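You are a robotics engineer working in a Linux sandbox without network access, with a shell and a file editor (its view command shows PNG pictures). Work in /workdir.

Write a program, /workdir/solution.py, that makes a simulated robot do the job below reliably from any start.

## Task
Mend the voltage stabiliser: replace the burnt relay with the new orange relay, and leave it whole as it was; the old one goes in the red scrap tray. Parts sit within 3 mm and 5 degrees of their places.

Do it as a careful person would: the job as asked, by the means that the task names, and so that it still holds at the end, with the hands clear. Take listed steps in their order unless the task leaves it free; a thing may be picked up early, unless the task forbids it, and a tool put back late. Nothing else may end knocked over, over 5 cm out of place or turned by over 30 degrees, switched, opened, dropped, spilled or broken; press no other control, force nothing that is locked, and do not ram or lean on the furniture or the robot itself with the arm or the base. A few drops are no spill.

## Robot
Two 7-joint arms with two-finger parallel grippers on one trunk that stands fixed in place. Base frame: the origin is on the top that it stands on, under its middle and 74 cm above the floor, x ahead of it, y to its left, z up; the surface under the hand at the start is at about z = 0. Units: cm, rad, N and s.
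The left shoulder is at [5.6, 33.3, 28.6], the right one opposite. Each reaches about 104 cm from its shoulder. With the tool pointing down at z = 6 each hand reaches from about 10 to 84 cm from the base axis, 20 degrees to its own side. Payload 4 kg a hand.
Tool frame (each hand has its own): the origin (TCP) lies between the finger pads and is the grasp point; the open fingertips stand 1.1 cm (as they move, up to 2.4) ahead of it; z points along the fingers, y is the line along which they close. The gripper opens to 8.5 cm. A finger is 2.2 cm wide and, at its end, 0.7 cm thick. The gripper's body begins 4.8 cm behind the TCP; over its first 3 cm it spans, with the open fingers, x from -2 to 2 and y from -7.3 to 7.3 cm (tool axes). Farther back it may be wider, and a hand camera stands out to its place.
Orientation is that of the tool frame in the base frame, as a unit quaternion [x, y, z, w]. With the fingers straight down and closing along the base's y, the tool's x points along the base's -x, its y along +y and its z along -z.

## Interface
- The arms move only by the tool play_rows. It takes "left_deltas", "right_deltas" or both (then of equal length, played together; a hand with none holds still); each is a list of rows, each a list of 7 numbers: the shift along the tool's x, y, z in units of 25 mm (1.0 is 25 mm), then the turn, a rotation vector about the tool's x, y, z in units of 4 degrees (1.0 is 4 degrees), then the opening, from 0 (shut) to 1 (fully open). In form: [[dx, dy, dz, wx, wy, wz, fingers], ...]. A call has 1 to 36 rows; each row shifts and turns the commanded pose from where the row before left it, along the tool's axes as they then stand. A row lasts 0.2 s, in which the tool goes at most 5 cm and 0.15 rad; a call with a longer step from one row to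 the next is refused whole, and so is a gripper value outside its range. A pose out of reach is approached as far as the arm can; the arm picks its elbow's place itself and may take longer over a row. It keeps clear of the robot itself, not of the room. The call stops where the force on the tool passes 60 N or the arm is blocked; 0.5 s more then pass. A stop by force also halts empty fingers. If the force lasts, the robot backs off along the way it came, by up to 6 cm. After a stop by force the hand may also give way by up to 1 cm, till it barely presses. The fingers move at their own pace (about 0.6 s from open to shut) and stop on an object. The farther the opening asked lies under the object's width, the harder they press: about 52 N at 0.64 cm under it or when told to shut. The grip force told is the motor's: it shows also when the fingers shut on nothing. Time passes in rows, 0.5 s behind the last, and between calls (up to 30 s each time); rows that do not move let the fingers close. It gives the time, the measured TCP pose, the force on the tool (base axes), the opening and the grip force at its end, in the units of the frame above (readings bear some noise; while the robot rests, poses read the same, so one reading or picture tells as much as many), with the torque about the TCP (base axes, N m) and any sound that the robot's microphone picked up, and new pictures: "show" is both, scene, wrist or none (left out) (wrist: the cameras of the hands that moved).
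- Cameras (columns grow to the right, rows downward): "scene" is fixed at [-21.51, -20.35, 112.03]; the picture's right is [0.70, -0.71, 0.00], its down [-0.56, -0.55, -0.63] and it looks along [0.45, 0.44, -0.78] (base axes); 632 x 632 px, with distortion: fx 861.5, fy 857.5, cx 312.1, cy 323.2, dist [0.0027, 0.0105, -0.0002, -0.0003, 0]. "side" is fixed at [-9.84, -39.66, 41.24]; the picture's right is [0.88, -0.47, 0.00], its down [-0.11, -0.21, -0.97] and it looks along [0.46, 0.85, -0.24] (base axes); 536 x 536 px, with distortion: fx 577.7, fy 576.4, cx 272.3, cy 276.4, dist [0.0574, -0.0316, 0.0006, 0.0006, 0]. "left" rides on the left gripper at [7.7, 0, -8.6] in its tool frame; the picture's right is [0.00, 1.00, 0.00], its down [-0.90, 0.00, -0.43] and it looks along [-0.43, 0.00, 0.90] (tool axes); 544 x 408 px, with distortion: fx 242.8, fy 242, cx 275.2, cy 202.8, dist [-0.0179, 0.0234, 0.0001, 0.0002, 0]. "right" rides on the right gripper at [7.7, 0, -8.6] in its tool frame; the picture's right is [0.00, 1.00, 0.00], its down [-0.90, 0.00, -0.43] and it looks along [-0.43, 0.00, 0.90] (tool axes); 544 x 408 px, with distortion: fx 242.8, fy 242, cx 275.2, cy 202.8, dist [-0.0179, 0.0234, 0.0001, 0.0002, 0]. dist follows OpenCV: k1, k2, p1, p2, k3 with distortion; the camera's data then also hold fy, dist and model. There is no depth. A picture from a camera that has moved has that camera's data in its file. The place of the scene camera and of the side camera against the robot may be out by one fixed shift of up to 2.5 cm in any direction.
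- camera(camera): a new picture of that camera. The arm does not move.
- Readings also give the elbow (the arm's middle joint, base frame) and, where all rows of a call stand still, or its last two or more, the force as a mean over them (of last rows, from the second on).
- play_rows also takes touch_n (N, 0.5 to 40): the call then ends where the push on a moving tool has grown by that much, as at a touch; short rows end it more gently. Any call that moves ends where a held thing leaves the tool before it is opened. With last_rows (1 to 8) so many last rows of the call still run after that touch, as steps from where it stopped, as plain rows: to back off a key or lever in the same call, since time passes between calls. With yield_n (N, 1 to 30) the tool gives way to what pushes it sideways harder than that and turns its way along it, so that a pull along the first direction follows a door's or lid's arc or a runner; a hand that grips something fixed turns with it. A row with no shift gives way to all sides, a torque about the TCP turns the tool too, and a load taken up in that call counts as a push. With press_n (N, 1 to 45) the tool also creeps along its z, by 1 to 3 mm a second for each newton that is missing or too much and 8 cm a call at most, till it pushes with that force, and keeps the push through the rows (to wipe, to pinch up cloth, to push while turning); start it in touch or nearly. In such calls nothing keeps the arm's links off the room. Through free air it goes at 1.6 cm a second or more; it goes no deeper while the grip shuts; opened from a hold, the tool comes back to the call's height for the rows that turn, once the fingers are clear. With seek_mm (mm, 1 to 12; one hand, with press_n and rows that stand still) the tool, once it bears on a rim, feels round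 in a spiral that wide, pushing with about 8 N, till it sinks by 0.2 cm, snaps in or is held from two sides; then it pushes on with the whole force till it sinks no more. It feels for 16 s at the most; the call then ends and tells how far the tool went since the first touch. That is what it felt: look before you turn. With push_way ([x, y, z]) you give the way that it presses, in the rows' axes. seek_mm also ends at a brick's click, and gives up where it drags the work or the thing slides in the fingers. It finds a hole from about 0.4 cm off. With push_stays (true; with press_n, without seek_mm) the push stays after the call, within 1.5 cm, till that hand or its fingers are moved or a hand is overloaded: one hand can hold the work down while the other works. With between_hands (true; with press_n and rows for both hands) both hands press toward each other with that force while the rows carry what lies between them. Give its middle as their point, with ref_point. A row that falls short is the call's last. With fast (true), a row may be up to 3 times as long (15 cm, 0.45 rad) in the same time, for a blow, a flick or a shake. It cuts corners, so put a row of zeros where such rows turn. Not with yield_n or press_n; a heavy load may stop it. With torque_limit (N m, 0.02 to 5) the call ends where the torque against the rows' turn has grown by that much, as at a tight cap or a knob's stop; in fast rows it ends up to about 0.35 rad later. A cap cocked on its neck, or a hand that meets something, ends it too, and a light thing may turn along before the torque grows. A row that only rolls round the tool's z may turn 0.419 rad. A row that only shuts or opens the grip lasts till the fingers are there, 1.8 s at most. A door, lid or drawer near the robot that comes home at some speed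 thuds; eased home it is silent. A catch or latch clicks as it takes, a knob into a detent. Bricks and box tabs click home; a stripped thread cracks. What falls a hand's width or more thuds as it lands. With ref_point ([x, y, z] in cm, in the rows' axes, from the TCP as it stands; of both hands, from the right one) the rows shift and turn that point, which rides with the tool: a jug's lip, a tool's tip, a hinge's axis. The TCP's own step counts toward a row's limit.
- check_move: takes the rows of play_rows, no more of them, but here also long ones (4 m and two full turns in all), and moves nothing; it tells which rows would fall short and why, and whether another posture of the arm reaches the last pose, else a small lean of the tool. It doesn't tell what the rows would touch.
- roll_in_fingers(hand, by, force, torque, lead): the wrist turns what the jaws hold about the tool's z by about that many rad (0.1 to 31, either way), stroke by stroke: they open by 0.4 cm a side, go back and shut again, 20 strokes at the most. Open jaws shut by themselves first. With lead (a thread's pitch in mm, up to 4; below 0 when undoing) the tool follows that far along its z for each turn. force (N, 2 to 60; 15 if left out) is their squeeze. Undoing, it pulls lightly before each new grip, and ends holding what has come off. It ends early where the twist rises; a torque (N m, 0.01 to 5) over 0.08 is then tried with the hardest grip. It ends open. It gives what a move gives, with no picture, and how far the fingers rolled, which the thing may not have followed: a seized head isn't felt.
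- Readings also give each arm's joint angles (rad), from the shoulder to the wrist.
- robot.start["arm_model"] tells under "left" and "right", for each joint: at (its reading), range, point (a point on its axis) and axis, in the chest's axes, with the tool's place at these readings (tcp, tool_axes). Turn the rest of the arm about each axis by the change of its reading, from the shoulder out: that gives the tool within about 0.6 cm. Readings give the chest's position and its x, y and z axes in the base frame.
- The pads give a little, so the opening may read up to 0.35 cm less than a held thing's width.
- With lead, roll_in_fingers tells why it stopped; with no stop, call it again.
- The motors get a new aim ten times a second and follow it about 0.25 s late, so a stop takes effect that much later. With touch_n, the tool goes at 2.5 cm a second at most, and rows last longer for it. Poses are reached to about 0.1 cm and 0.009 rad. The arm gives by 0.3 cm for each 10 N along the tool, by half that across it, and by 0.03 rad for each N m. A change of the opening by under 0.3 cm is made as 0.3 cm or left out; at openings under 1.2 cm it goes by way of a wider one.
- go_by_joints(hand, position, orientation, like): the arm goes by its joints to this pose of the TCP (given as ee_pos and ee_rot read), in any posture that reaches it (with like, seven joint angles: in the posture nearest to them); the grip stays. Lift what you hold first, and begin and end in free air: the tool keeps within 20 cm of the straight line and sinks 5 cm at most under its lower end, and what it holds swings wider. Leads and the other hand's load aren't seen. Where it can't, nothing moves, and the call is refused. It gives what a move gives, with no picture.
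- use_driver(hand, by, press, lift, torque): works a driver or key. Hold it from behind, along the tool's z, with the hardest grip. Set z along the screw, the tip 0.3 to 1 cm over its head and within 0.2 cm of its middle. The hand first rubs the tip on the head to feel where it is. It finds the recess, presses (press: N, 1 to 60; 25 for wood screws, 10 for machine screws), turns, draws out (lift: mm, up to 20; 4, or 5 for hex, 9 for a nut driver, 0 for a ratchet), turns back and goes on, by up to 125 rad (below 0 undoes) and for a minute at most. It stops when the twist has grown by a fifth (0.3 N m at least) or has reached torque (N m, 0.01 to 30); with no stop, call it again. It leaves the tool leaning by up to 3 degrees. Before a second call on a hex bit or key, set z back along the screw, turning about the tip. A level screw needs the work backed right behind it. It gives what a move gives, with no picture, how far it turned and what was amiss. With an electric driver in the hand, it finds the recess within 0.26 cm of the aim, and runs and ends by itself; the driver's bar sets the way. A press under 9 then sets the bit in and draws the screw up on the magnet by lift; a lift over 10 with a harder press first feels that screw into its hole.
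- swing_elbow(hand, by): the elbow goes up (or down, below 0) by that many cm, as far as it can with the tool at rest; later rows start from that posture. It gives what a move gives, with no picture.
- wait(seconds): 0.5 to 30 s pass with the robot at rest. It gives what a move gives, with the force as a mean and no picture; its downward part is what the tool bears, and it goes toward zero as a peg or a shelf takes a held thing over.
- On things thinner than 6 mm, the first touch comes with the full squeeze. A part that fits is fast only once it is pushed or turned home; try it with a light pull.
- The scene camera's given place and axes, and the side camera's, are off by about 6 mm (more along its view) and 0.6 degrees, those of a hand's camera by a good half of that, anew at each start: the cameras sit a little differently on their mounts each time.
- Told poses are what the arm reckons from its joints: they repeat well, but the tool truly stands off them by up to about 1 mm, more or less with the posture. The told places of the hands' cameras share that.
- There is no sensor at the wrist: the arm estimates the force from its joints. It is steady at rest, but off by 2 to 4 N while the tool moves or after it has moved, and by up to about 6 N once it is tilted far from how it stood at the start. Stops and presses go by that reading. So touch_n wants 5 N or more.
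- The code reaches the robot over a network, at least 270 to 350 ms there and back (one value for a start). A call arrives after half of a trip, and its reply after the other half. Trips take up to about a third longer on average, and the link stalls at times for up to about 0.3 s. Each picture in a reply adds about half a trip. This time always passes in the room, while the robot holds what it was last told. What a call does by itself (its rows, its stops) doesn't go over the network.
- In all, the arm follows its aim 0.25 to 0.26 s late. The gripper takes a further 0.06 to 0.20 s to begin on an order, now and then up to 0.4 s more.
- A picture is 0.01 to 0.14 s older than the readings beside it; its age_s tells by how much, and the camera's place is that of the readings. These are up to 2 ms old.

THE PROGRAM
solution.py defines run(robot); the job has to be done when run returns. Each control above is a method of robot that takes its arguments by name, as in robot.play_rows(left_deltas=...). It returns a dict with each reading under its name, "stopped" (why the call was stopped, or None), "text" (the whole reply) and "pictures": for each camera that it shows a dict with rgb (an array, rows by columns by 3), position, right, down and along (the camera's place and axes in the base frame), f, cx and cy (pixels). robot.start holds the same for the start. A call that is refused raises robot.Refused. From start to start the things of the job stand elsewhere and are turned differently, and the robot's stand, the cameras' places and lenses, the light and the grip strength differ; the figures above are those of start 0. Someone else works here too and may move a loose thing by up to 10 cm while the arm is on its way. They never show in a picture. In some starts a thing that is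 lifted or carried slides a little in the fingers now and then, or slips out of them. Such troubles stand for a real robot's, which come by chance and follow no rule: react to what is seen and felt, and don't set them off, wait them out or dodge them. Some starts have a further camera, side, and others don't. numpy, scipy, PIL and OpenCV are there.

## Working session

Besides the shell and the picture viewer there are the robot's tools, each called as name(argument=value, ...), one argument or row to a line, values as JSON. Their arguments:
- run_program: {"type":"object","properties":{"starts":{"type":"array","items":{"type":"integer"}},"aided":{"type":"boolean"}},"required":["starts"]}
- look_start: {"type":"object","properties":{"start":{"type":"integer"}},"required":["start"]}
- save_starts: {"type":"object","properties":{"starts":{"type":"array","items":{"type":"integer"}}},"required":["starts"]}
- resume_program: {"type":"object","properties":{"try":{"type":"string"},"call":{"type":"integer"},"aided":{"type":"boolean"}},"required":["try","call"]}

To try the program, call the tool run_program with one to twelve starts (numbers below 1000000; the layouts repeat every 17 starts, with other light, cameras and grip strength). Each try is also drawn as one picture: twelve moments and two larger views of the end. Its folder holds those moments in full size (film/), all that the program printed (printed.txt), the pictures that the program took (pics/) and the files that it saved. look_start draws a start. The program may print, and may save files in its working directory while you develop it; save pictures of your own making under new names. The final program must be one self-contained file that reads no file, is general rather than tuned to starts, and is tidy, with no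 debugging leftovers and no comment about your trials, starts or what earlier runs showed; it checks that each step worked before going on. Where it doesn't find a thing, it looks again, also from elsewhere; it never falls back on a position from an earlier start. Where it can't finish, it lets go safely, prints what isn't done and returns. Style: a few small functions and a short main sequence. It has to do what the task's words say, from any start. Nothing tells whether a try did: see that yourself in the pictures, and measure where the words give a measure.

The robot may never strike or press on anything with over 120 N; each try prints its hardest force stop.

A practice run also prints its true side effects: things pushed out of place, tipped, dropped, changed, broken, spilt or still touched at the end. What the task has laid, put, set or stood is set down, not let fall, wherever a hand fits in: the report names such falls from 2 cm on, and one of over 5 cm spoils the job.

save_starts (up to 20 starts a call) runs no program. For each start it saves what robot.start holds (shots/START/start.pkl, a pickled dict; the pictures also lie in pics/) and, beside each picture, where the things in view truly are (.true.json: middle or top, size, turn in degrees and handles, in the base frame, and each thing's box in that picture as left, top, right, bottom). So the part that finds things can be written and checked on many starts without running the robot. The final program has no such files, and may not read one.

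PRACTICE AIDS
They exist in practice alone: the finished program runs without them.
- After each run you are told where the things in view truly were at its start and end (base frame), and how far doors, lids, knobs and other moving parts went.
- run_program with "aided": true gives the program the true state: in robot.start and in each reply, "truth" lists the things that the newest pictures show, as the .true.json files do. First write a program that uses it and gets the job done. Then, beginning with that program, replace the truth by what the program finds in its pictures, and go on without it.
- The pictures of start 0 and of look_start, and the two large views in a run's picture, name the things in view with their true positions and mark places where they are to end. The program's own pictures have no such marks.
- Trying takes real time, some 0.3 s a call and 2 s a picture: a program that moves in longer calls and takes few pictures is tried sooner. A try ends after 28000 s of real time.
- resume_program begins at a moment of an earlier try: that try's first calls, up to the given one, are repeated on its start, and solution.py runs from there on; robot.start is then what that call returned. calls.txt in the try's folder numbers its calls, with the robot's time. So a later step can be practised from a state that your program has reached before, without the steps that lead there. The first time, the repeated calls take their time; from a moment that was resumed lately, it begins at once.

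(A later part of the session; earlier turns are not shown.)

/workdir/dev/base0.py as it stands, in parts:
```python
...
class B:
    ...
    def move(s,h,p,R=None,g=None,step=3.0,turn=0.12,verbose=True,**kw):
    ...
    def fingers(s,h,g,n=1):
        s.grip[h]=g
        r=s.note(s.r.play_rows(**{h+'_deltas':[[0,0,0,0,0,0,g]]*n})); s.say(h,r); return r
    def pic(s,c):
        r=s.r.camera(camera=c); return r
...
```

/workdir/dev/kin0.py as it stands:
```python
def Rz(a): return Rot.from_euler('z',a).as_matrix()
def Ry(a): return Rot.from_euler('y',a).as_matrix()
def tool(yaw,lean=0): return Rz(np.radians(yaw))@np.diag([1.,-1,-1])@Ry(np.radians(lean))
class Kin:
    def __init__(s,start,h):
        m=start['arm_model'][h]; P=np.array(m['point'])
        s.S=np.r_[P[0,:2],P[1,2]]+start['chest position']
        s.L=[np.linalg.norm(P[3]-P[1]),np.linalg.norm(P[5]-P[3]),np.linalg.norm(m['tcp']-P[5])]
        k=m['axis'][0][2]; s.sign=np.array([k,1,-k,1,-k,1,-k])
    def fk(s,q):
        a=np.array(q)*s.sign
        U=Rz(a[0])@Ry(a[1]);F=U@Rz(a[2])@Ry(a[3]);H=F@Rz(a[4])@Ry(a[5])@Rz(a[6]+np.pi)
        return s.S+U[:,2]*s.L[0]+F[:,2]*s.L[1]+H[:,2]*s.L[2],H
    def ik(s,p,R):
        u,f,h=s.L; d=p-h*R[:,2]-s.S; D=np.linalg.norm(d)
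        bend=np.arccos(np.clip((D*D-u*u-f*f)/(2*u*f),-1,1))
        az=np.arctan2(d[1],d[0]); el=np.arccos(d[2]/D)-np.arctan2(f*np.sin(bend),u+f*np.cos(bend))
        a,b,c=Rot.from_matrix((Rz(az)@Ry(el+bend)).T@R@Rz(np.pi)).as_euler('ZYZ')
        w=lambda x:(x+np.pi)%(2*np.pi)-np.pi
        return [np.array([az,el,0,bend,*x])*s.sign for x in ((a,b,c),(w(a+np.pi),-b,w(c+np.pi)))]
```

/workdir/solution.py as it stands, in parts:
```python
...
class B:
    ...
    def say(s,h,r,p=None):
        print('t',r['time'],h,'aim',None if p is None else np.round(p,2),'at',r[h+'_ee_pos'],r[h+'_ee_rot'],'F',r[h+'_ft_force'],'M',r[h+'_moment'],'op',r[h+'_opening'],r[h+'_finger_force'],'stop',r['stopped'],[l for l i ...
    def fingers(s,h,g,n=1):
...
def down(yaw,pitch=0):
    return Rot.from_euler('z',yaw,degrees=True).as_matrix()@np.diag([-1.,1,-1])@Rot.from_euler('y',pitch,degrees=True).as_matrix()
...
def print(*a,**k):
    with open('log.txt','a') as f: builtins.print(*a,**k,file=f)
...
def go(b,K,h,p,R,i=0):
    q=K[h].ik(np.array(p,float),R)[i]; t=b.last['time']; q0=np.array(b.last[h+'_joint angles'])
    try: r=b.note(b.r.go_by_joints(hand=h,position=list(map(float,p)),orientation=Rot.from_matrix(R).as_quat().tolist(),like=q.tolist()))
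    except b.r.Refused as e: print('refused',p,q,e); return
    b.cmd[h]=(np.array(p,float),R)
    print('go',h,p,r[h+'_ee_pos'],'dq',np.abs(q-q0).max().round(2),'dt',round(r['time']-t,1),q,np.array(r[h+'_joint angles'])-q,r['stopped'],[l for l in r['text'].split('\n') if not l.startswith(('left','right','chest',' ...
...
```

View /workdir/tmp/m.png

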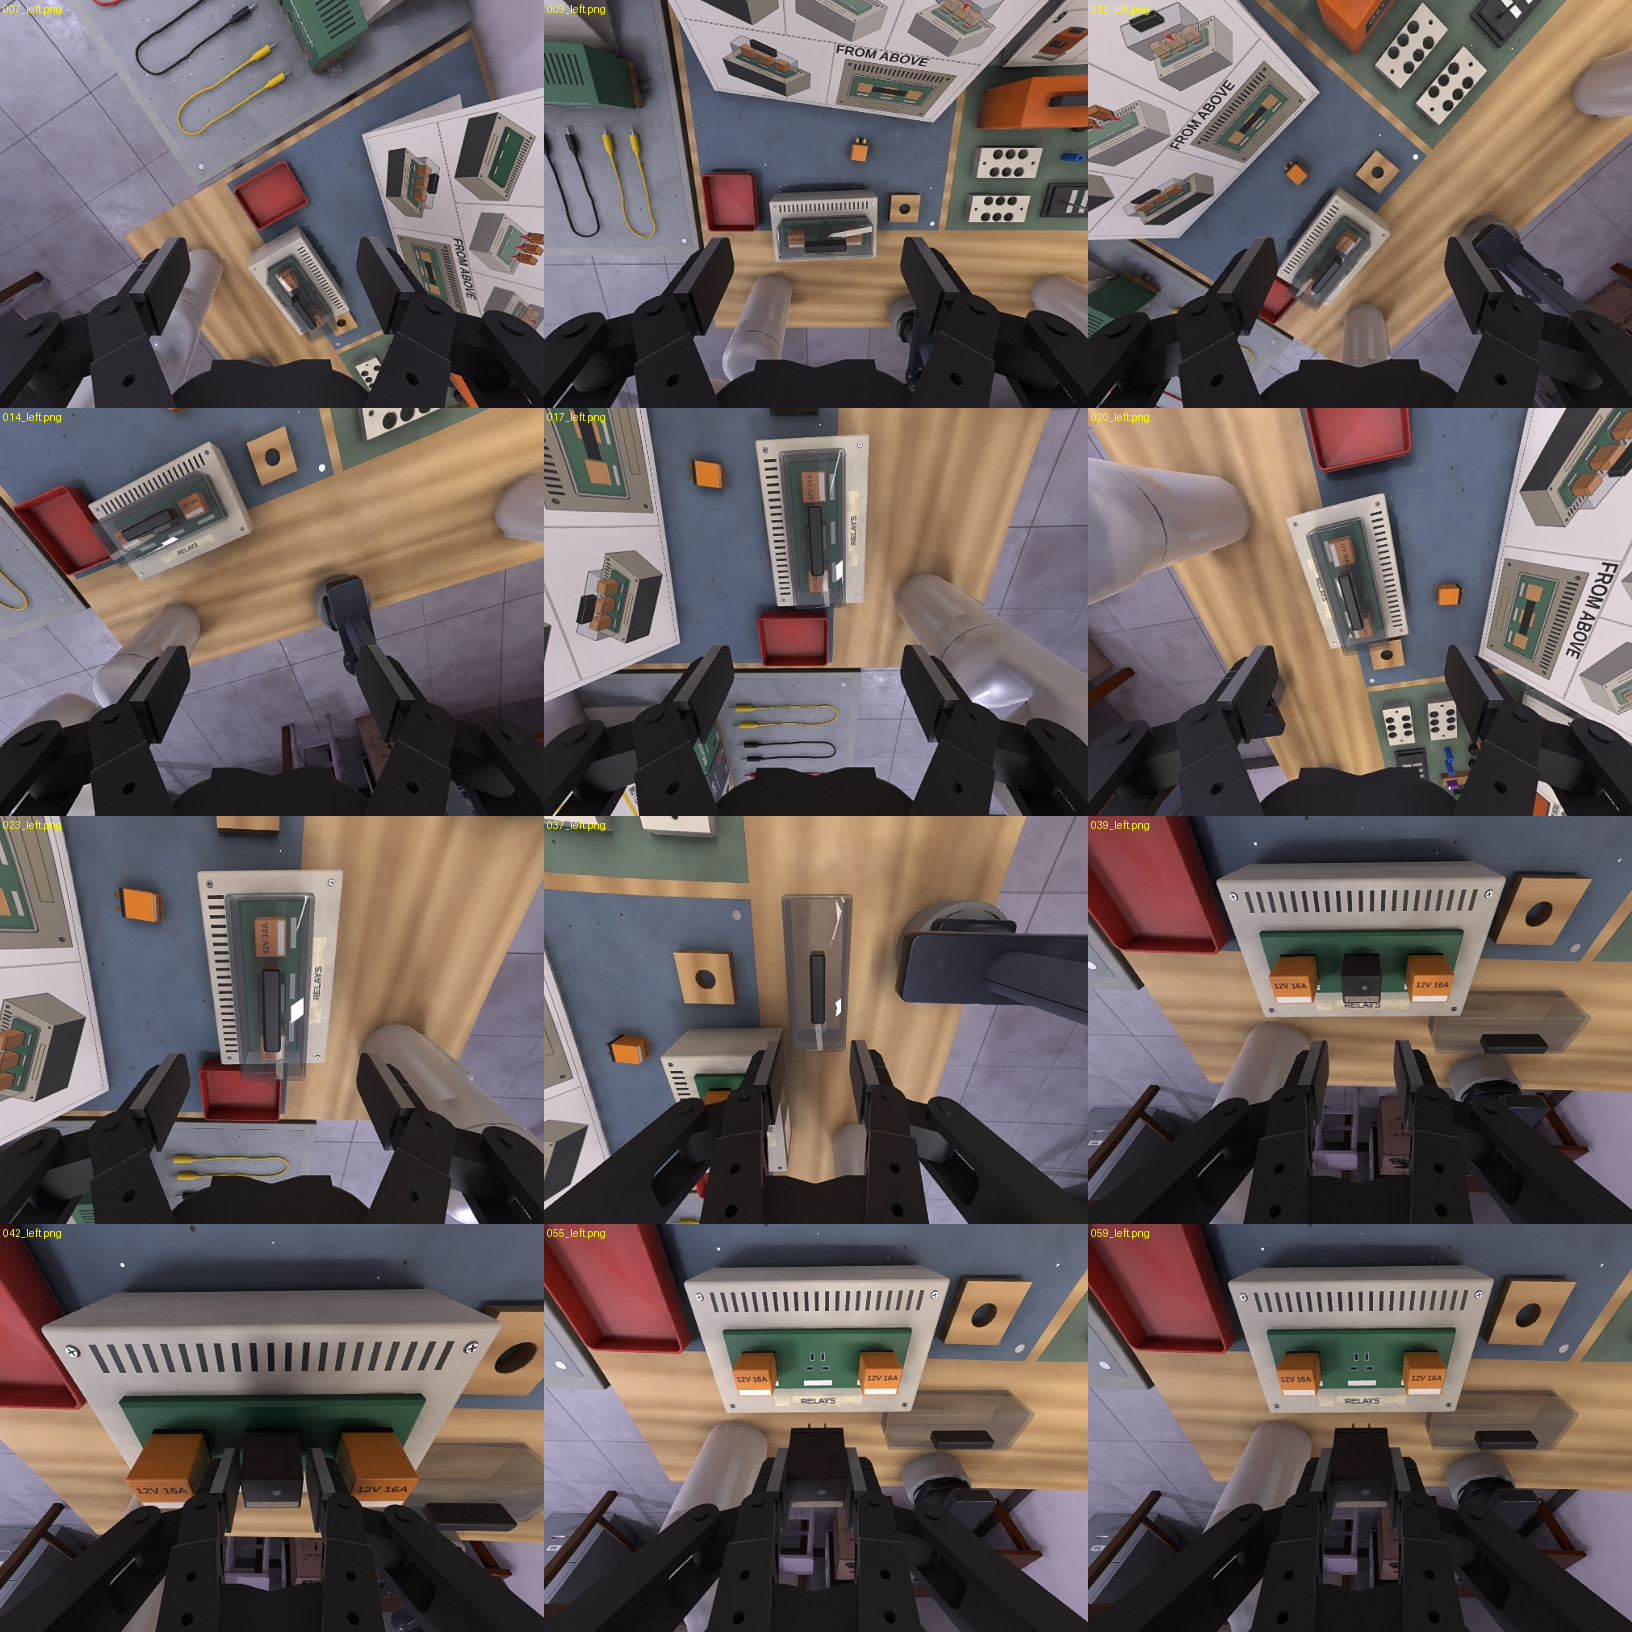

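View /workdir/tmp/m2.png

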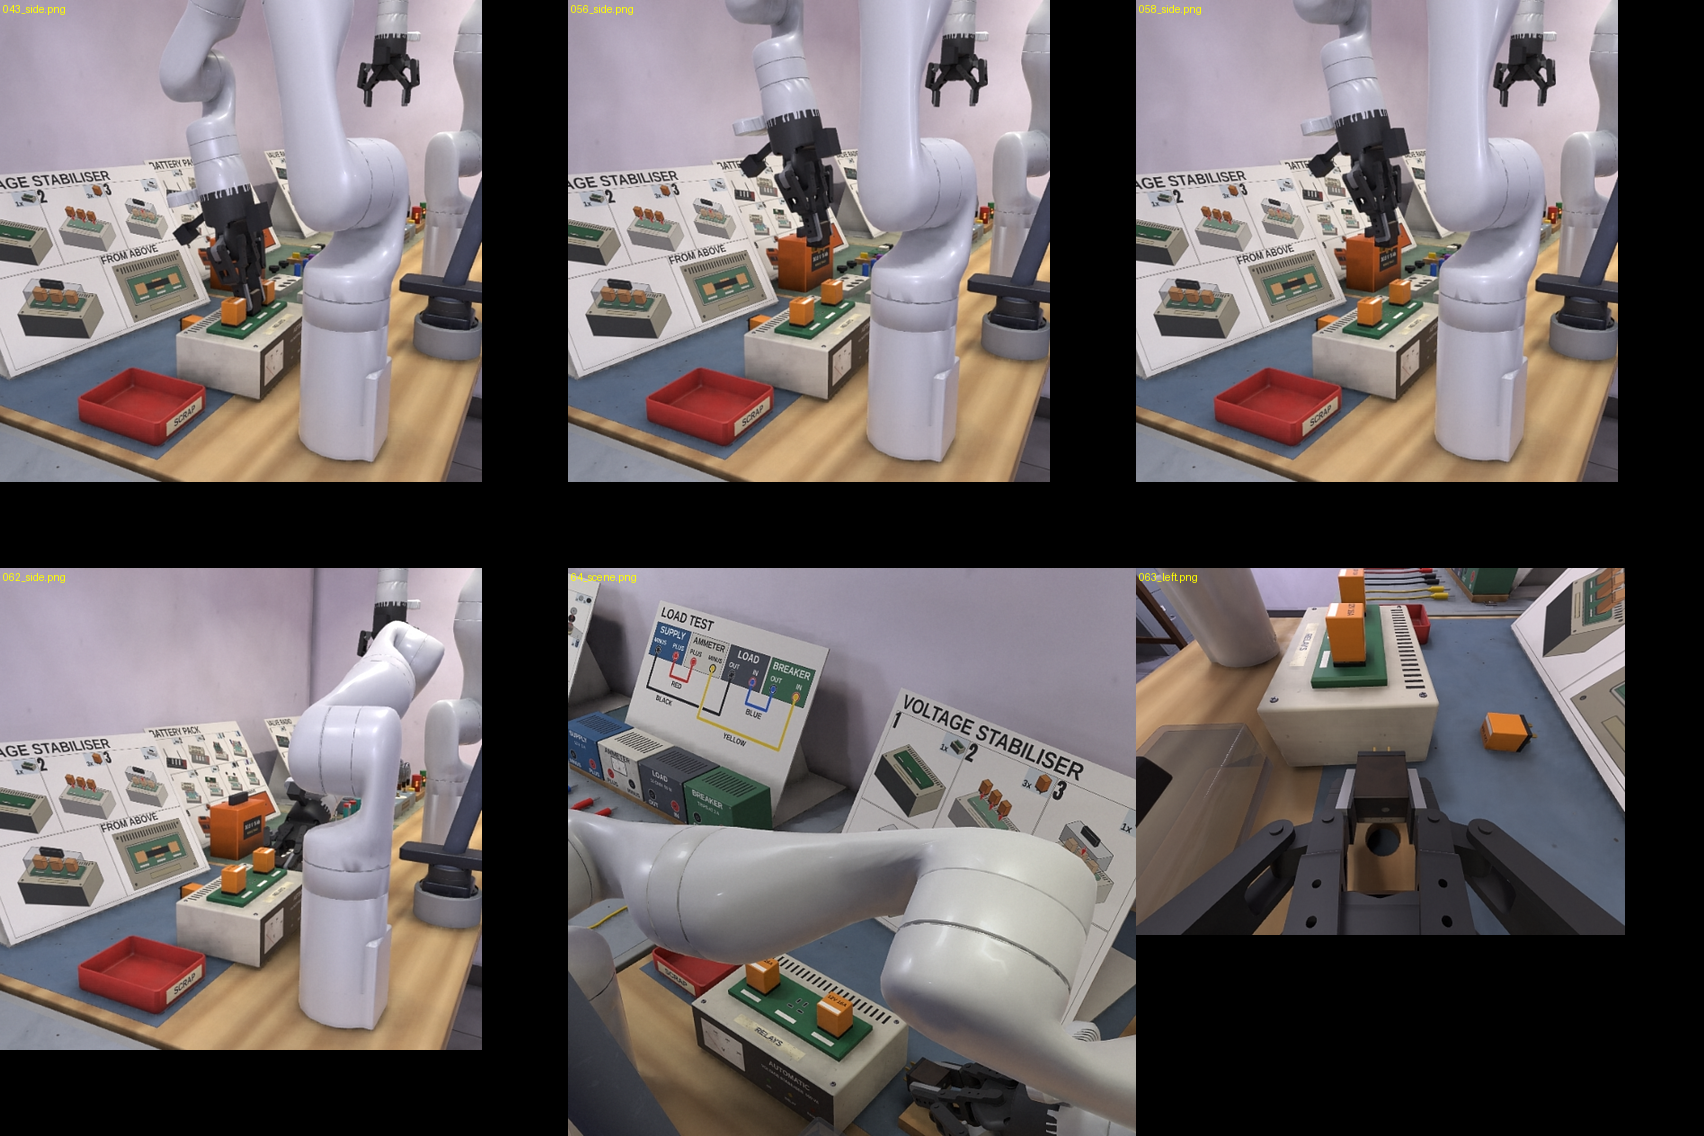

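```bash
cd /workdir && tail -12 runs/008_start102/calls.txt | head -5; cat dev/base0.py dev/kin0.py > solution.py; cat >> solution.py <<'E'
def T(r,n):
    return [(x['centre'],x['yaw'],x['tilt']) for x in r['truth'] if x['name']==n]
def run(robot):
    b=B(robot); h='left'; b.grip[h]=0
    p,R=b.cmd[h]; rel=p-T(b.pic(h),'burnt relay')[0][0]
    for off in [(0,0),(0.15,0),(0.3,0),(0.5,0),(-0.3,0),(0,0.3),(0,-0.5)]:
        c=np.array([26.8+off[0],4+off[1],0])+rel
        b.move(h,c+[0,0,20 if off==(0,0) else 4.5],verbose=False); b.move(h,c+[0,0,4.5],verbose=False)
        r=b.move(h,c+[0,0,2],step=0.2,touch_n=6,verbose=False); print(off,T(r,'burnt relay'),T(r,'relay block'))
    c=np.array([36,4,0])+rel
    b.move(h,b.cmd[h][0]+[0,0,3],verbose=False)
    b.move(h,c+[0,0,6],verbose=False)
    r=b.move(h,c+[0,0,1],step=0.3,touch_n=6,verbose=False); print(T(r,'burnt relay'))
    b.fingers(h,0.7); r=b.move(h,c+[0,0,8],verbose=False);print(T(b.pic(h),'burnt relay'))
    b.fingers(h,0)
    b.move(h,[31.5,4,8],tool(0),verbose=False);b.move(h,[31.5,4,3],verbose=False)
    for k in range(4):
        r=b.move(h,b.cmd[h][0]-[0.3,0,0],verbose=False);print(r['left_ft_force'],T(r,'relay block'))
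E
```

```text
39 88.2 s play_rows
40 89.2 s play_rows
41 90.5 s play_rows
42 92.0 s play_rows
43 92.4 s camera
```

resume_program(
  try="008_start102",
  call=42,
  aided=true,
)

```text
start 102: the program ran to its end; ended at 147 s after 35 calls; force stops 0; side effects: none; picture: runs/009_start102/film.png
truly, at the start (base frame, cm): voltage stabiliser middle [24.1, 20.8, 3.9], turned -88.0 degrees; orange relay middle [23.9, 25.8, 9.1], turned 92.0 degrees; orange relay middle [24.3, 15.8, 9.1], turned 92.0 degrees; orange relay middle [39.0, 14.0, 1.2], turned -97.0 degrees; clear cover middle [24.1, 20.8, 10.8], turned -88.0 degrees; burnt relay middle [24.1, 20.8, 9.1], turned 92.0 degrees; red scrap tray top [28.3, 40.0, 0.4], turned 90.0 degrees; orange pack cover middle [46.3, -15.5, 6.6], turned -90.0 degrees; relay block middle [26.8, 4.0, 0.8], turned -90.0 degrees; cell holder middle [36.3, -15.5, 0.9], turned -90.0 degrees; leaflet middle [56.5, 19.3, 13.3], turned -98.0 degrees; cell holder middle [26.8, -15.5, 0.9], turned -90.0 degrees; blue spacer middle [37.3, -27.5, 1.5], turned 90.0 degrees; black thumb nut middle [43.3, -27.5, 0.8], turned 90.0 degrees; red scrap tray middle [28.3, 40.0, 1.5], turned -90.0 degrees; blue spacer middle [37.3, -32.5, 1.5], turned 90.0 degrees
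truly, at the end (base frame, cm): voltage stabiliser middle [24.1, 20.8, 3.9], turned -88.0 degrees; orange relay middle [23.9, 25.8, 9.1], turned 92.0 degrees; orange relay middle [24.3, 15.8, 9.1], turned 92.0 degrees; orange relay middle [39.0, 14.0, 1.2], turned -97.0 degrees; clear cover middle [13.9, 3.1, 3.8], turned -88.0 degrees; burnt relay middle [35.9, 4.0, 2.2], turned 92.0 degrees; red scrap tray top [28.3, 40.0, 0.4], turned 90.0 degrees; relay block middle [26.1, 4.0, 0.8], turned -90.0 degrees; cell holder middle [26.8, -15.5, 0.9], turned -90.0 degrees; cell holder middle [36.3, -15.5, 0.9], turned -90.0 degrees; orange pack cover middle [46.3, -15.5, 6.6], turned -90.0 degrees; leaflet middle [56.5, 19.3, 13.3], turned -98.0 degrees; blue spacer middle [37.3, -27.5, 1.5], turned 90.0 degrees; black thumb nut middle [43.3, -27.5, 0.8], turned 90.0 degrees; red scrap tray middle [28.3, 40.0, 1.5], turned -90.0 degrees; teal cell middle [27.0, -50.0, 3.8], turned 90.0 degrees
(0, 0) [([26.8, 4.1, 2.9], 92.0, 0)] [([26.8, 4.0, 0.8], -90.0, 0)]
(0.15, 0) [([26.9, 4.1, 2.9], 92.0, 0)] [([26.8, 4.0, 0.8], -90.0, 0)]
(0.3, 0) [([26.9, 4.0, 2.9], 92.0, 0)] [([26.8, 4.0, 0.8], -90.0, 0)]
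(0.5, 0) [([27.3, 4.1, 3.8], 92.0, 0)] [([26.8, 4.0, 0.8], -90.0, 0)]
(-0.3, 0) [([26.4, 4.1, 3.8], 92.0, 0)] [([26.8, 4.0, 0.8], -90.0, 0)]
(0, 0.3) [([26.7, 4.3, 3.8], 92.0, 0)] [([26.8, 4.0, 0.8], -90.0, 0)]
(0, -0.5) [([26.8, 3.6, 3.8], 92.0, 0)] [([26.8, 4.0, 0.8], -90.0, 0)]
[([35.9, 4.1, 2.2], 92.0, 0)]
t 136.4 left aim None at [36.28, 4.05, 4.32] [0.991, 0.018, -0.132, 0.002] F [1.0, -0.3, 1.9] M [0.06, 0.03, 0.09] op 5.96 0.1 stop None []
[([35.9, 4.0, 2.2], 92.0, 0)]
t 139.8 left aim None at [36.3, 3.99, 10.17] [0.991, 0.018, -0.132, 0.002] F [3.1, 1.0, 0.4] M [0.0, 0.43, -0.07] op 0.0 42.4 stop None []
[1.4, -1.7, -0.1] [([26.8, 4.0, 0.8], -90.0, 0)]
[2.5, -0.3, 1.3] [([26.7, 4.0, 0.8], -90.0, 0)]
[2.1, 0.1, 0.1] [([26.4, 4.0, 0.8], -90.0, 0)]
[1.9, -1.0, 0.1] [([26.1, 4.0, 0.8], -90.0, 0)]
```

```bash
cd /workdir && cat > dev/10_geometry.py <<'E'
"""Replace the burnt relay of the voltage stabiliser.

Lengths are in cm and angles in rad; a pose is a 4 x 4 matrix in the base frame.
"""
from collections import namedtuple
from itertools import product

import cv2
import numpy as np
from numpy.linalg import inv, norm
from scipy import ndimage
from scipy.optimize import least_squares
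from scipy.spatial.transform import Rotation

# The stabiliser's frame lies on the table: x along the row of relays, y towards their stripes.
CASE = np.array([20.0, 12.5, 7.0])
BOARD = np.array([15.2, 5.2, 0.8])
SOCKETS = (-5.0, 0.0, 5.0)
HOOD = np.array([16.2, 6.2, 7.5])
TRAY = np.array([10.0, 12.0, 3.0])
TRAY_FLOOR = 0.4

# A part's frame lies in the middle of the block that is gripped: the relay's body, the cover's
# handle. foot is that point's height when the part stands; bulk holds balls (x, y, z, radius).
Part = namedtuple("Part", "name size foot bulk")
NEW = Part("new relay", (2.8, 2.4, 3.4), 2.6, ((0, 0, -0.4, 2.3),))
BURNT = NEW._replace(name="burnt relay")
COVER = Part("cover", (6.0, 1.4, 2.2), 6.4, tuple((x, 0, -3.5, 4.0) for x in (-5.5, 0, 5.5)))


class Trouble(Exception):
    """A step did not work out."""


# ---------------------------------------------------------------- geometry

def shift(x=0.0, y=0.0, z=0.0):
    pose = np.eye(4)
    pose[:3, 3] = x, y, z
    return pose


def turn(x=0.0, y=0.0, z=0.0):
    pose = np.eye(4)
    pose[:3, :3] = cv2.Rodrigues(np.array([x, y, z], float))[0]
    return pose


def flat(x, y, yaw, z=0.0):
    return shift(x, y, z) @ turn(z=yaw)


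def apply(pose, points):
    return np.asarray(points) @ pose[:3, :3].T + pose[:3, 3]


def heading(vector):
    return np.arctan2(vector[1], vector[0])


def wrap(angle):
    return (angle + np.pi) % (2 * np.pi) - np.pi


def apart(a, b):
    """Distance and angle between two poses."""
    return norm(a[:3, 3] - b[:3, 3]), Rotation.from_matrix(a[:3, :3].T @ b[:3, :3]).magnitude()


def tool_pose(point, yaw, lean):
    """Fingers down and the camera towards yaw; a positive lean swings the fingertips that way."""
    return shift(*point) @ turn(z=yaw) @ turn(x=np.pi) @ turn(y=lean)


def yaw_and_lean(tool):
    return heading(tool[:3, 1]) + np.pi / 2, np.arctan2(tool[2, 0], -tool[2, 2])


def beyond(value, limit):
    return np.maximum(value - limit, 0.0) ** 2


E
cat > dev/30_room.py <<'E'
# ---------------------------------------------------------------- free space

CELLS = np.stack(np.meshgrid(np.arange(-20.0, 80), np.arange(-80.0, 81), indexing="ij"), axis=-1)


class Room:
    """For each 1 cm cell: how high things may stand there, and whether it is bare table."""

    def __init__(self, heights, bare):
        self.heights, self.bare, self.distances = heights, bare, None

    def mark(self, pose, size, height):
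        across = pose[:2, np.argmax(norm(pose[:2, :2], axis=0) > 0.7)]
        local = (CELLS - pose[:2, 3]) @ turn(z=heading(across))[:2, :2]
        inside = (np.abs(local) <= np.asarray(size)[:2] / 2).all(axis=-1)
        self.heights[inside], self.bare[inside], self.distances = height, False, None

    def clearance(self, points):
        """Distance from the points to the nearest thing that stands on the table."""
        if self.distances is None:
            free = np.arange(50) > self.heights[..., None] - 0.01
            self.distances = ndimage.distance_transform_edt(free)
        index = np.moveaxis(points - [*CELLS[0, 0], 0], -1, 0)
        return ndimage.map_coordinates(self.distances, index, order=1, mode="nearest")

    def spots(self, part, rest):
        """Poses on bare table for a part that rests as the pose rest does."""
        space = ndimage.distance_transform_edt(self.bare)
        turned = np.array([turn(z=yaw) @ rest for yaw in np.radians(np.arange(0, 360, 15))])
        cells = CELLS[::2, ::2][space[::2, ::2] > 3]
        poses = np.tile(turned, (len(cells), 1, 1))
        poses[:, :2, 3] = np.repeat(cells, len(turned), axis=0)
        bulk = np.array(part.bulk)
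        index = np.moveaxis(ball_places(poses, bulk)[..., :2] - CELLS[0, 0], -1, 0)
        spare = (ndimage.map_coordinates(space, index, order=1) - bulk[:, 3]).min(axis=1)
        return poses[spare > 0.7], 0.3 * beyond(3.0, spare[spare > 0.7])


def ball_places(poses, balls):
    return np.einsum("nij,kj->nki", poses[:, :3, :3], balls[:, :3]) + poses[:, None, :3, 3]


E
cat > dev/40_arm.py <<'E'
# ---------------------------------------------------------------- the arms

FULL_OPENING = 8.5
HOVER = 6.0
# Balls (x, y, z, radius) in the tool frame around the knuckles, the cameras, the hand and the wrist.
HAND = np.array([(0, 3.2, -2, 1.5), (0, -3.2, -2, 1.5), (0, 4.6, -6, 2.2), (0, -4.6, -6, 2.2),
                 (8, 0, -9.3, 2.6), (6, 3, -15, 2.5), (6, -3, -15, 2.5), (-4, 0, -11, 2.4),
                 (0, 0, -10, 4.4), (0, 0, -16, 4.6), (0, 0, -23, 5), (0, 0, -31, 7)])
FINGERTIPS = np.array([(0, 2.6, 1.2, 1.2), (0, -2.6, 1.2, 1.2)])


def fingertip_lead(opening):
    """How far the fingertips, which swing on links, stand ahead of the TCP."""
    return np.sqrt(5.7 ** 2 - (opening / 2 - 0.5) ** 2) - 3.28


class Arm:
    """One arm: its commanded pose, what it holds, and its moves."""

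    def __init__(self, robot, side):
        model = robot.start["arm_model"][side]
        joints = np.array([*model["point"], model["tcp"]]) + robot.start["chest position"]
        self.robot, self.side, self.reply = robot, side, robot.start
        self.shoulder = np.array([*joints[0, :2], joints[1, 2]])
        self.links = norm(np.diff(joints[1::2], axis=0), axis=1)
        self.roll_sign = np.sign(model["axis"][0][2])
        self.aim, self.opening = self.pose(), FULL_OPENING
        self.part, self.in_hand = None, None
        self.mount_error = np.zeros(6)

    def read(self, name):
        return self.reply[f"{self.side}_{name}"]

    def pose(self):
        return shift(*self.read("ee_pos")) @ turn(*Rotation.from_quat(self.read("ee_rot")).as_rotvec())

    def rows(self, path, step, swing):
        rows = []
        for a, b in zip([self.aim, *path], path):
            move = inv(a) @ b
            spin = Rotation.from_matrix(move[:3, :3]).as_rotvec()
            count = int(max(norm(move[:3, 3]) / step, norm(spin) / swing)) + 1
            for i in range(count):
                ahead = move[:3, 3] @ turn(*spin * i / count)[:3, :3]
                rows.append([*ahead / count / 2.5, *np.degrees(spin) / count / 4,
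                             self.opening / FULL_OPENING])
        return np.array(rows).tolist()

    def follow(self, path, step=3.5, **options):
        """Move through the poses of path. Returns why the arm stopped early, or None."""
        rows = self.rows(path, step, 0.13)
        for i in range(0, len(rows), 36):
            self.reply = self.robot.play_rows(**{f"{self.side}_deltas": rows[i:i + 36]}, **options)
            if self.reply["stopped"] or "press_n" in options:
                self.aim = self.pose()
                return self.reply["stopped"]
        self.aim = path[-1]
        return None

    def can_follow(self, path):
        try:
            reply = self.robot.check_move(**{f"{self.side}_deltas": self.rows(path, 100, 3)})
        except self.robot.Refused:
            return False
        return f"{self.side} hand would fall short" not in reply

    def rise(self, height, step=2.5, **options):
        return self.follow([shift(z=height) @ self.aim], step, **options)

    def fingers(self, opening):
        self.opening = min(opening, FULL_OPENING)
        self.follow([self.aim])

    def strain(self, tools):
        """A cost for tool poses that bring the arm, with its elbow up, near the ends of its joints."""
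        upper, fore, hand = self.links
        span = tools[:, :3, 3] - hand * tools[:, :3, 2] - self.shoulder
        length = norm(span, axis=1)
        along = span / length[:, None]
        hinge = np.cross([0, 0, 1], along)
        hinge /= norm(hinge, axis=1, keepdims=True) + 1e-9
        cosine = np.clip((length ** 2 + fore ** 2 - upper ** 2) / (2 * length * fore), -1, 1)[:, None]
        forearm = cosine * along + np.sqrt(1 - cosine ** 2) * np.cross(hinge, along)
        x, y, z = np.einsum("nij,ni->jn", tools[:, :3, :3], forearm)
        forward_bend = np.sum(np.cross(forearm, tools[:, :3, 2]) * hinge, axis=1)
        return (10 * beyond(26.0, length) + beyond(length, 67.0) + beyond(16.0, norm(span[:, :2], axis=1))
                + 300 * beyond(np.arccos(np.clip(z, -1, 1)), 1.8) + 100 * beyond(0.25, forward_bend)
                + 30 * beyond(np.abs(np.arctan2(y, x)), 2.6) + 30 * beyond(np.abs(heading(span.T)), 1.9))

    def cost(self, room, tools, extra=FINGERTIPS[:0]):
        """A cost for tool poses: strain, and nearness to things and to the table."""
        balls = np.vstack([HAND, extra])
        places = ball_places(tools, balls)
        crowding = beyond(2.5, room.clearance(places) - balls[:, 3]).sum(axis=1)
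        low = beyond(1.5, places[:, :len(HAND), 2] - HAND[:, 3]).sum(axis=1)
        return self.strain(tools) + 2 * crowding + 10 * low

    def polar(self, tool):
        """A tool pose as radius, bearing and height about the arm's foot, twist and lean."""
        out = tool[:2, 3] - self.shoulder[:2]
        yaw, lean = yaw_and_lean(tool)
        return np.array([norm(out), heading(out), tool[2, 3], wrap(yaw - heading(out)), lean])

    def from_polar(self, radius, bearing, height, twist, lean):
        point = apply(flat(*self.shoulder[:2], bearing), [radius, 0, height])
        return tool_pose(point, bearing + twist, lean)

    def route(self, room, start, goal, part=None, in_hand=None):
        """The lowest clear way: up, round the arm's foot, and down."""
        a, b = self.polar(start), self.polar(goal)
        if start is self.aim:
            joints = self.read("joint angles")
            twist = self.roll_sign * (joints[4] + joints[6])
            a[3] = twist + wrap(a[3] - twist)
        extra = FINGERTIPS
        if part:
            bulk = np.array(part.bulk)
            extra = np.vstack([extra, np.c_[apply(in_hand, bulk[:, :3]), bulk[:, 3]]])
        arcs = []
        for height in range(8, 45, 3):
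            a[2], b[2] = max(a[2], height), max(b[2], height)
            arc = np.array([self.from_polar(*point) for point in np.linspace(a, b, 25)])
            arcs.append((self.cost(room, arc, extra).max() + 0.1 * height, arc))
        return [*min(arcs, key=lambda entry: entry[0])[1][::3], goal]

    def travel(self, room, goal):
        path = self.route(room, self.aim, goal, self.part, self.in_hand)
        stopped = self.follow(path)
        self.check_hold()
        if stopped or apart(self.pose(), goal)[0] > 1.0:
            self.aim = self.pose()
            raise Trouble(f"the {self.side} hand did not get to its place ({stopped})")

    def check_hold(self):
        if self.part and self.read("opening") < min(self.part.size) - 0.5:
            part, self.part = self.part, None
            raise Trouble(f"the {part.name} is not in the fingers")


def grips(part, at):
    """Tool poses that pinch the part between two upright faces, each with the width and a cost."""
    level = [axis for axis in (0, 1) if abs(at[2, axis]) < 0.5]
    underside = at[2, 3] - np.abs(at[2, :3]) @ part.size / 2
    for axis, side, lean in product(level, (1, -1), np.radians(np.arange(-70, 71, 5))):
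        width = part.size[axis]
        tool = tool_pose(at[:3, 3], heading(at[:3, axis]) + side * np.pi / 2, lean)
        lowest = at[2, 3] - 0.7 * np.cos(lean) - 1.1 * abs(np.sin(lean))
        tool = shift(z=max(underside + 0.3 - lowest, 0)) @ tool @ shift(z=0.7 - fingertip_lead(width))
        yield tool, width, 4 * lean ** 2 + width - min(part.size)


def goal_costs(arm, room, start, tools):
    """The cost of bringing the tool from start to each of the poses."""
    way = norm(tools[:, :3, 3] - start[:3, 3], axis=1)
    swing = norm(tools[:, :3, :3] - start[:3, :3], axis=(1, 2))
    return arm.cost(room, tools) + 0.04 * way + 0.3 * swing


def best_first(costs, count):
    """Indices of the few cheapest choices that are fit for use."""
    order = np.argsort(costs)
    return order[costs[order] < 60][:count]


def choose_grip(arm, room, part, at, goals, penalties):
    """The grip and its width with which the arm best takes the part to one of the goals."""
    choices = []
    for tool, width, cost in grips(part, at):
        cost += arm.cost(room, tool[None])[0]
        if cost < 60 and len(goals):
            ends = goals @ inv(at) @ tool
            costs = cost + penalties + goal_costs(arm, room, tool, ends)
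            choices.append((costs.min(), tool, width, ends[costs.argmin()]))
    for index in best_first(np.array([choice[0] for choice in choices]), 12):
        cost, tool, width, end = choices[index]
        above, above_end = shift(z=HOVER) @ tool, shift(z=HOVER) @ end
        there = arm.route(room, arm.aim, above)
        onward = arm.route(room, above, above_end, part, inv(tool) @ at)
        ok = arm.can_follow([*there, tool, *onward, end])
        log('grip', part.name, ok, round(cost, 1), width, arm.polar(tool), end[:3, 3], arm.polar(end))  # DEV
        if ok:
            return tool, width
    raise Trouble(f"the {arm.side} hand finds no way to move the {part.name}")


E
cat > dev/05_log.py <<'E'
import numpy as np
np.set_printoptions(precision=2, suppress=True, linewidth=200)
def log(*a):
    with open('log.txt', 'a') as f: print(*a, file=f)
E
cat > dev/50_aided.py <<'E'
KNOWN={}
def look(arm):
    r=arm.robot.camera(camera=arm.side); note(r)
    log('pic',len(PICS),arm.aim[:3,3]); PICS.append(1)
def note(r):
    for x in r['truth']:
        if 'centre' not in x: continue
        n=x['name']
        if n=='orange relay':
            s=KNOWN.get('voltage stabiliser')
            if x['centre'][2]>8.9 and (s is None or 4<norm(np.subtract(x['centre'],s['centre'])[:2])<6) and x['centre'][2]<9.3: continue
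        elif n not in('voltage stabiliser','clear cover','burnt relay','red scrap tray','relay block'): n+=str(np.round(np.array(x['centre'][:2])/4))
        if n in KNOWN and norm(np.subtract(x['centre'],KNOWN[n]['centre']))>0.25: log('   moved',n,x['centre'],x.get('yaw'),x.get('tilt'))
        KNOWN[n]=x
def true(n):
    x=KNOWN[n]; P=shift(*x['centre'])@turn(z=np.radians(x['yaw']))@turn(x=np.radians(x['tilt']))
    return P@shift(z={'clear cover':2.65,'voltage stabiliser':-3.9,'red scrap tray':-1.5}.get(n,0.45))
NAME={NEW:'orange relay',BURNT:'burnt relay',COVER:'clear cover'}
def make_room(arms,skip):
    t=KNOWN['relay block']['centre']
    room=Room(np.zeros(CELLS.shape[:2]),(CELLS[...,0]>-3)&(CELLS[...,0]<50)&(CELLS[...,1]<t[1]+42)&((CELLS[...,1]>t[1]-6)|(CELLS[...,0]<t[0]-5)))
    for n,x in KNOWN.items():
        if n!=skip: room.mark(flat(*x['centre'][:2],np.radians(x.get('yaw',0))),np.array(x['size'])+1,x['foot_top_z'][1] if 'foot_top_z' in x else 1)
    for a in arms: room.mark(shift(*a.shoulder),(10,10),50)
    room.mark(shift(),(13,11),13); room.mark(shift(-6),(14,6),50)
    return room
def pick(arm,room,part,goals,pen):
    for _ in range(3):
        at=true(NAME[part])
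        tool,width=choose_grip(arm,room,part,at,goals,pen)
        arm.travel(room,shift(z=HOVER)@tool); look(arm)
        if apart(at,true(NAME[part]))[0]<0.3: break
    arm.fingers(width+(1.0 if part==BURNT and width>2.6 else 2.0))
    st=arm.follow([tool],1.0,touch_n=10); log('down',st,arm.read('joint angles'))
    arm.fingers(0); arm.part=part; arm.in_hand=inv(arm.pose())@at; log('grip',arm.read('opening'),arm.read('finger_force'),arm.read('ft_force'))
    st=arm.rise(2.5,0.25); log('pull',st,arm.reply.get('heard'),arm.read('ft_force'),arm.pose()[:3,3]-arm.aim[:3,3])
    arm.rise(HOVER-2.5); arm.check_hold()
def carry(arm,room,goals,pen):
    ends=goals@inv(arm.in_hand); costs=pen+goal_costs(arm,room,arm.aim,ends)
    for i in best_first(costs,30):
        above=shift(z=HOVER)@ends[i]
        if arm.can_follow([*arm.route(room,arm.aim,above,arm.part,arm.in_hand),ends[i]]):
            arm.travel(room,above); look(arm)
            now=inv(arm.pose())@true(NAME[arm.part]); log('slid',(now-arm.in_hand)[:3,3],np.degrees(apart(now,arm.in_hand)[1]).round(1))
            return goals[i]
    raise Trouble('no way')
def release(arm):
    arm.fingers(arm.read('opening')+(1.0 if arm.aim[2,3]>9 else 2.0)); arm.part=None
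    arm.rise(HOVER); arm.fingers(8.5); look(arm)
def set_down(arm,goal):
    end=goal@inv(arm.in_hand)
    arm.follow([shift(z=1)@end],1.0,touch_n=10)
    st=arm.follow([shift(z=-0.8)@end],0.15,touch_n=6); log('set',bool(st),arm.pose()[:3,3]-end[:3,3],arm.read('joint angles'),arm.read('elbow'))
    release(arm)
def push_home(arm,goal):
    end=goal@inv(arm.in_hand)
    arm.follow([shift(z=1.3)@end],1.0,touch_n=10)
    st=arm.follow([arm.aim]*5,press_n=40,seek_mm=4,push_way=(-arm.aim[2,:3]).tolist())
    log('push',st,arm.reply.get('heard'),[v for k,v in arm.reply.items() if 'first touch' in k],arm.pose()[:3,3]-end[:3,3])
    release(arm)
def run(robot):
    try: job(robot)
    except Trouble as e:
        print('TROUBLE',e); log('TROUBLE',e); note(robot.camera(camera='scene')); note(robot.camera(camera='left'))
def job(robot):
    arms=[Arm(robot,s) for s in ('left','right')]; arm,other=arms; note(robot.start)
    room=Room(np.full(CELLS.shape[:2],27.0),None)
    other.travel(room,other.from_polar(28,-0.3,38,other.polar(other.aim)[3],0))
    for b in (45,5,-40,-80):
        arm.travel(room,arm.from_polar(28,np.radians(b),38,0,0.2)); look(arm)
    case=lambda: true('voltage stabiliser')@turn(z=np.pi)
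    room=make_room(arms,None); goals,pen=room.spots(COVER,shift(z=COVER.foot))
    pen=pen+0.03*beyond(22,norm(goals[:,:2,3]-true('orange relay')[:2,3],axis=1))
    pick(arm,room,COVER,goals,pen); room=make_room(arms,'clear cover'); room.mark(case(),(13,3),11.2); set_down(arm,carry(arm,room,goals,pen))
    def rm(skip):
        room=make_room(arms,skip); room.mark(case(),(13,3),11.2); return room
    room=rm(None); goals=np.array([true('red scrap tray')@flat(0,0,a,TRAY_FLOOR+NEW.foot) for a in np.arange(12)*np.pi/6])
    pick(arm,room,BURNT,goals,0); set_down(arm,carry(arm,room,goals,0))
    for _ in range(3):
        if true('orange relay')[2,2]>0.9: break
        room=rm('orange relay'); goals,pen=room.spots(NEW,shift(z=NEW.foot))
        g2,p2=room.spots(NEW,shift(z=1.2)@turn(x=np.pi/2))
        nxt=g2@turn(z=-np.pi/2)@turn(x=np.pi)@turn(y=np.radians(60))@shift(z=-1.8)
        goals=np.concatenate([goals,g2]); pen=np.r_[pen,p2+15+arm.cost(room,nxt)]
        pick(arm,room,NEW,goals,pen); set_down(arm,carry(arm,room,goals,pen))
    room=rm('orange relay'); goals=(case()@shift(z=9.5))[None]
    pick(arm,room,NEW,goals,0); carry(arm,room,goals,0); push_home(arm,case()@shift(z=9.5))
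    room=rm(None); G=lambda:np.array([case()@flat(0,0,a,13.4) for a in (0,np.pi)])
    pick(arm,room,COVER,G(),0); room=rm('clear cover'); push_home(arm,carry(arm,room,G(),0))
E
cat dev/05_log.py dev/10_geometry.py dev/30_room.py dev/40_arm.py dev/50_aided.py > solution.py; python3 -c "import solution"
```

```text
(no output)
```

run_program(
  starts=[5],
  aided=true,
)

```text
start 5: the program crashed; ended at 12 s after 3 calls; force stops 0; side effects: none; picture: runs/010_start5/film.png
truly, at the start (base frame, cm): voltage stabiliser middle [20.6, 31.1, 3.9], turned -86.0 degrees; orange relay middle [20.2, 36.1, 9.1], turned 94.0 degrees; orange relay middle [20.9, 26.1, 9.1], turned 94.0 degrees; orange relay middle [16.2, 6.8, 1.2], turned -61.0 degrees; clear cover middle [20.6, 31.1, 10.8], turned -86.0 degrees; burnt relay middle [20.6, 31.1, 9.1], turned 94.0 degrees; red scrap tray top [28.3, 50.0, 0.4], turned 90.0 degrees; leaflet middle [54.5, 27.9, 13.3], turned -102.0 degrees; red scrap tray middle [28.3, 50.0, 1.5], turned -90.0 degrees; orange pack cover middle [46.3, -5.5, 6.6], turned -90.0 degrees; yellow banana plug middle [40.7, 68.2, 0.6], turned 90.0 degrees; yellow banana plug middle [40.7, 73.4, 0.6], turned 90.0 degrees; cell holder middle [36.3, -5.5, 0.9], turned -90.0 degrees; yellow banana lead middle [28.5, 70.8, 0.3]; relay block middle [26.8, 14.0, 0.8], turned -90.0 degrees; cell holder middle [26.8, -5.5, 0.9], turned -90.0 degrees
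truly, at the end (base frame, cm): voltage stabiliser middle [20.6, 31.1, 3.9], turned -86.0 degrees; orange relay middle [20.2, 36.1, 9.1], turned 94.0 degrees; orange relay middle [20.9, 26.1, 9.1], turned 94.0 degrees; orange relay middle [16.2, 6.8, 1.2], turned -61.0 degrees; clear cover middle [20.6, 31.1, 10.8], turned -86.0 degrees; burnt relay middle [20.6, 31.1, 9.1], turned 94.0 degrees; red scrap tray top [28.3, 50.0, 0.4], turned 90.0 degrees; teal cell middle [31.6, -40.0, 3.8], turned 80.0 degrees; teal cell middle [31.6, -44.2, 3.8], turned 10.0 degrees; teal cell middle [31.6, -35.8, 3.8], turned -60.0 degrees; teal cell middle [27.0, -40.0, 3.8], turned 90.0 degrees; teal cell middle [27.0, -35.8, 3.8], turned 160.0 degrees; cell block middle [29.3, -40.0, 1.2], turned -90.0 degrees; green contact board middle [41.0, -40.0, 2.1], turned -90.0 degrees; red scrap tray middle [28.3, 50.0, 1.5], turned -90.0 degrees; fuse block middle [39.8, -28.7, 0.7], turned -90.0 degrees
Traceback (most recent call last):
  File "solution.py", line 375, in run
    try: job(robot)
         ~~~^^^^^^^
  File "solution.py", line 383, in job
    arm.travel(room,arm.from_polar(28,np.radians(b),38,0,0.2)); look(arm)
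                                                                ~~~~^^^^^
  File "solution.py", line 317, in look
    log('pic',len(PICS),arm.aim[:3,3]); PICS.append(1)
                  ^^^^
NameError: name 'PICS' is not defined
```

```bash
cd /workdir && d=$(ls -d runs/* | tail -1); echo $d; grep -v ^pic $d/log.txt | cut -c1-220
```

```text
runs/010_start5grep: runs/010_start5/log.txt: No such file or directory
```

```bash
cd /workdir && python3 - <<'E'
s=open('dev/50_aided.py').read()
s=s.replace("""def look(arm):
    r=arm.robot.camera(camera=arm.side); note(r)
    log('pic',len(PICS),arm.aim[:3,3]); PICS.append(1)
""","""import json
def look(arm,tag):
    r=arm.robot.camera(camera=arm.side); note(r)
    with open('meta.txt','a') as f: print(json.dumps(dict(tag=tag,tool=arm.pose().tolist(),opening=arm.read('opening'),known=KNOWN)),file=f)
""")
s=s.replace("tool); look(arm)","tool); look(arm,'pick '+part.name)").replace("above); look(arm)","above); look(arm,'carry '+arm.part.name)").replace("arm.fingers(8.5); look(arm)","arm.fingers(8.5); look(arm,'after')").replace("0.2)); look(arm)","0.2)); look(arm,'survey')")
s=s.replace("    case=lambda","    log('moved none')\n    case=lambda")
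open('dev/50_aided.py','w').write(s)
E
cat dev/05_log.py dev/10_geometry.py dev/30_room.py dev/40_arm.py dev/50_aided.py > solution.py; python3 -c "import solution"
```

```text
(no output)
```

run_program(
  starts=[5],
  aided=true,
)

```text
start 5: the program crashed; ended at 22 s after 9 calls; force stops 0; side effects: none; picture: runs/011_start5/film.png
truly, at the start (base frame, cm): voltage stabiliser middle [20.6, 31.1, 3.9], turned -86.0 degrees; orange relay middle [20.2, 36.1, 9.1], turned 94.0 degrees; orange relay middle [20.9, 26.1, 9.1], turned 94.0 degrees; orange relay middle [16.2, 6.8, 1.2], turned -61.0 degrees; clear cover middle [20.6, 31.1, 10.8], turned -86.0 degrees; burnt relay middle [20.6, 31.1, 9.1], turned 94.0 degrees; red scrap tray top [28.3, 50.0, 0.4], turned 90.0 degrees; leaflet middle [54.5, 27.9, 13.3], turned -102.0 degrees; red scrap tray middle [28.3, 50.0, 1.5], turned -90.0 degrees; orange pack cover middle [46.3, -5.5, 6.6], turned -90.0 degrees; yellow banana plug middle [40.7, 68.2, 0.6], turned 90.0 degrees; yellow banana plug middle [40.7, 73.4, 0.6], turned 90.0 degrees; cell holder middle [36.3, -5.5, 0.9], turned -90.0 degrees; yellow banana lead middle [28.5, 70.8, 0.3]; relay block middle [26.8, 14.0, 0.8], turned -90.0 degrees; cell holder middle [26.8, -5.5, 0.9], turned -90.0 degrees
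truly, at the end (base frame, cm): voltage stabiliser middle [20.6, 31.1, 3.9], turned -86.0 degrees; orange relay middle [20.2, 36.1, 9.1], turned 94.0 degrees; orange relay middle [20.9, 26.1, 9.1], turned 94.0 degrees; orange relay middle [16.2, 6.8, 1.2], turned -61.0 degrees; clear cover middle [20.6, 31.1, 10.8], turned -86.0 degrees; burnt relay middle [20.6, 31.1, 9.1], turned 94.0 degrees; red scrap tray top [28.3, 50.0, 0.4], turned 90.0 degrees; teal cell middle [31.6, -40.0, 3.8], turned 80.0 degrees; teal cell middle [31.6, -44.2, 3.8], turned 10.0 degrees; teal cell middle [31.6, -35.8, 3.8], turned -60.0 degrees; teal cell middle [27.0, -40.0, 3.8], turned 90.0 degrees; teal cell middle [27.0, -35.8, 3.8], turned 160.0 degrees; cell block middle [29.3, -40.0, 1.2], turned -90.0 degrees; green contact board middle [41.0, -40.0, 2.1], turned -90.0 degrees; fuse block middle [39.8, -28.7, 0.7], turned -90.0 degrees; blue spacer middle [37.3, -22.5, 1.5], turned 90.0 degrees
Traceback (most recent call last):
  File "solution.py", line 376, in run
    try: job(robot)
         ~~~^^^^^^^
  File "solution.py", line 387, in job
    room=make_room(arms,None); goals,pen=room.spots(COVER,shift(z=COVER.foot))
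  File "solution.py", line 337, in make_room
    if n!=skip: room.mark(flat(*x['centre'][:2],np.radians(x.get('yaw',0))),np.array(x['size'])+1,x['foot_top_z'][1] if 'foot_top_z' in x else 1)
                                                                                     ~^^^^^^^^
KeyError: 'size'
```

```bash
cd /workdir && d=$(ls -d runs/* | tail -1); echo $d; cut -c1-220 $d/log.txt
```

```text
runs/011_start5
moved none
```

```bash
cd /workdir && sed -i "s/if 'centre' not in x: continue/if 'centre' not in x or len(x.get('size',[]))<3: continue/" dev/50_aided.py && cat dev/05_log.py dev/10_geometry.py dev/30_room.py dev/40_arm.py dev/50_aided.py > solution.py; cat > tmp/mock.py <<'E'
import sys,pickle,json,time; sys.path.insert(0,'/workdir')
from solution import *
import solution
solution.log=print
class R:
    Refused=KeyError
    start=pickle.load(open('/workdir/shots/5/start.pkl','rb'))
    def check_move(s,**k): print(len(list(k.values())[0])); return {}
arms=[Arm(R(),s) for s in('left','right')]; arm=arms[0]
K=json.loads(open('/workdir/runs/011_start5/meta.txt').readlines()[-1])['known']
KNOWN.update({k:v for k,v in K.items() if len(v.get('size',[]))==3})
t=time.time()
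room=make_room(arms,None); goals,pen=room.spots(COVER,shift(z=COVER.foot)); print(len(goals))
choose_grip(arm,room,COVER,true('clear cover'),goals,pen); print(time.time()-t)
room=make_room(arms,'orange relay'); goals,pen=room.spots(NEW,shift(z=NEW.foot)); print(len(goals))
choose_grip(arm,room,NEW,true('orange relay'),goals,pen); print(time.time()-t)
E
python3 tmp/mock.py
```

```text
2324
22
grip cover True 4.3 1.4 [14.88 -0.18 15.3  -1.32 -0.44] [34.   31.27  8.25] [28.05 -0.06  8.25 -1.51 -0.44]
1.0277483463287354
12528Traceback (most recent call last):
  File "/workdir/tmp/mock.py", line 16, in <module>
    choose_grip(arm,room,NEW,true('orange relay'),goals,pen); print(time.time()-t)
    ~~~~~~~~~~~^^^^^^^^^^^^^^^^^^^^^^^^^^^^^^^^^^^^^^^^^^^^^
  File "/workdir/solution.py", line 311, in choose_grip
    raise Trouble(f"the {arm.side} hand finds no way to move the {part.name}")
solution.Trouble: the left hand finds no way to move the new relay
```

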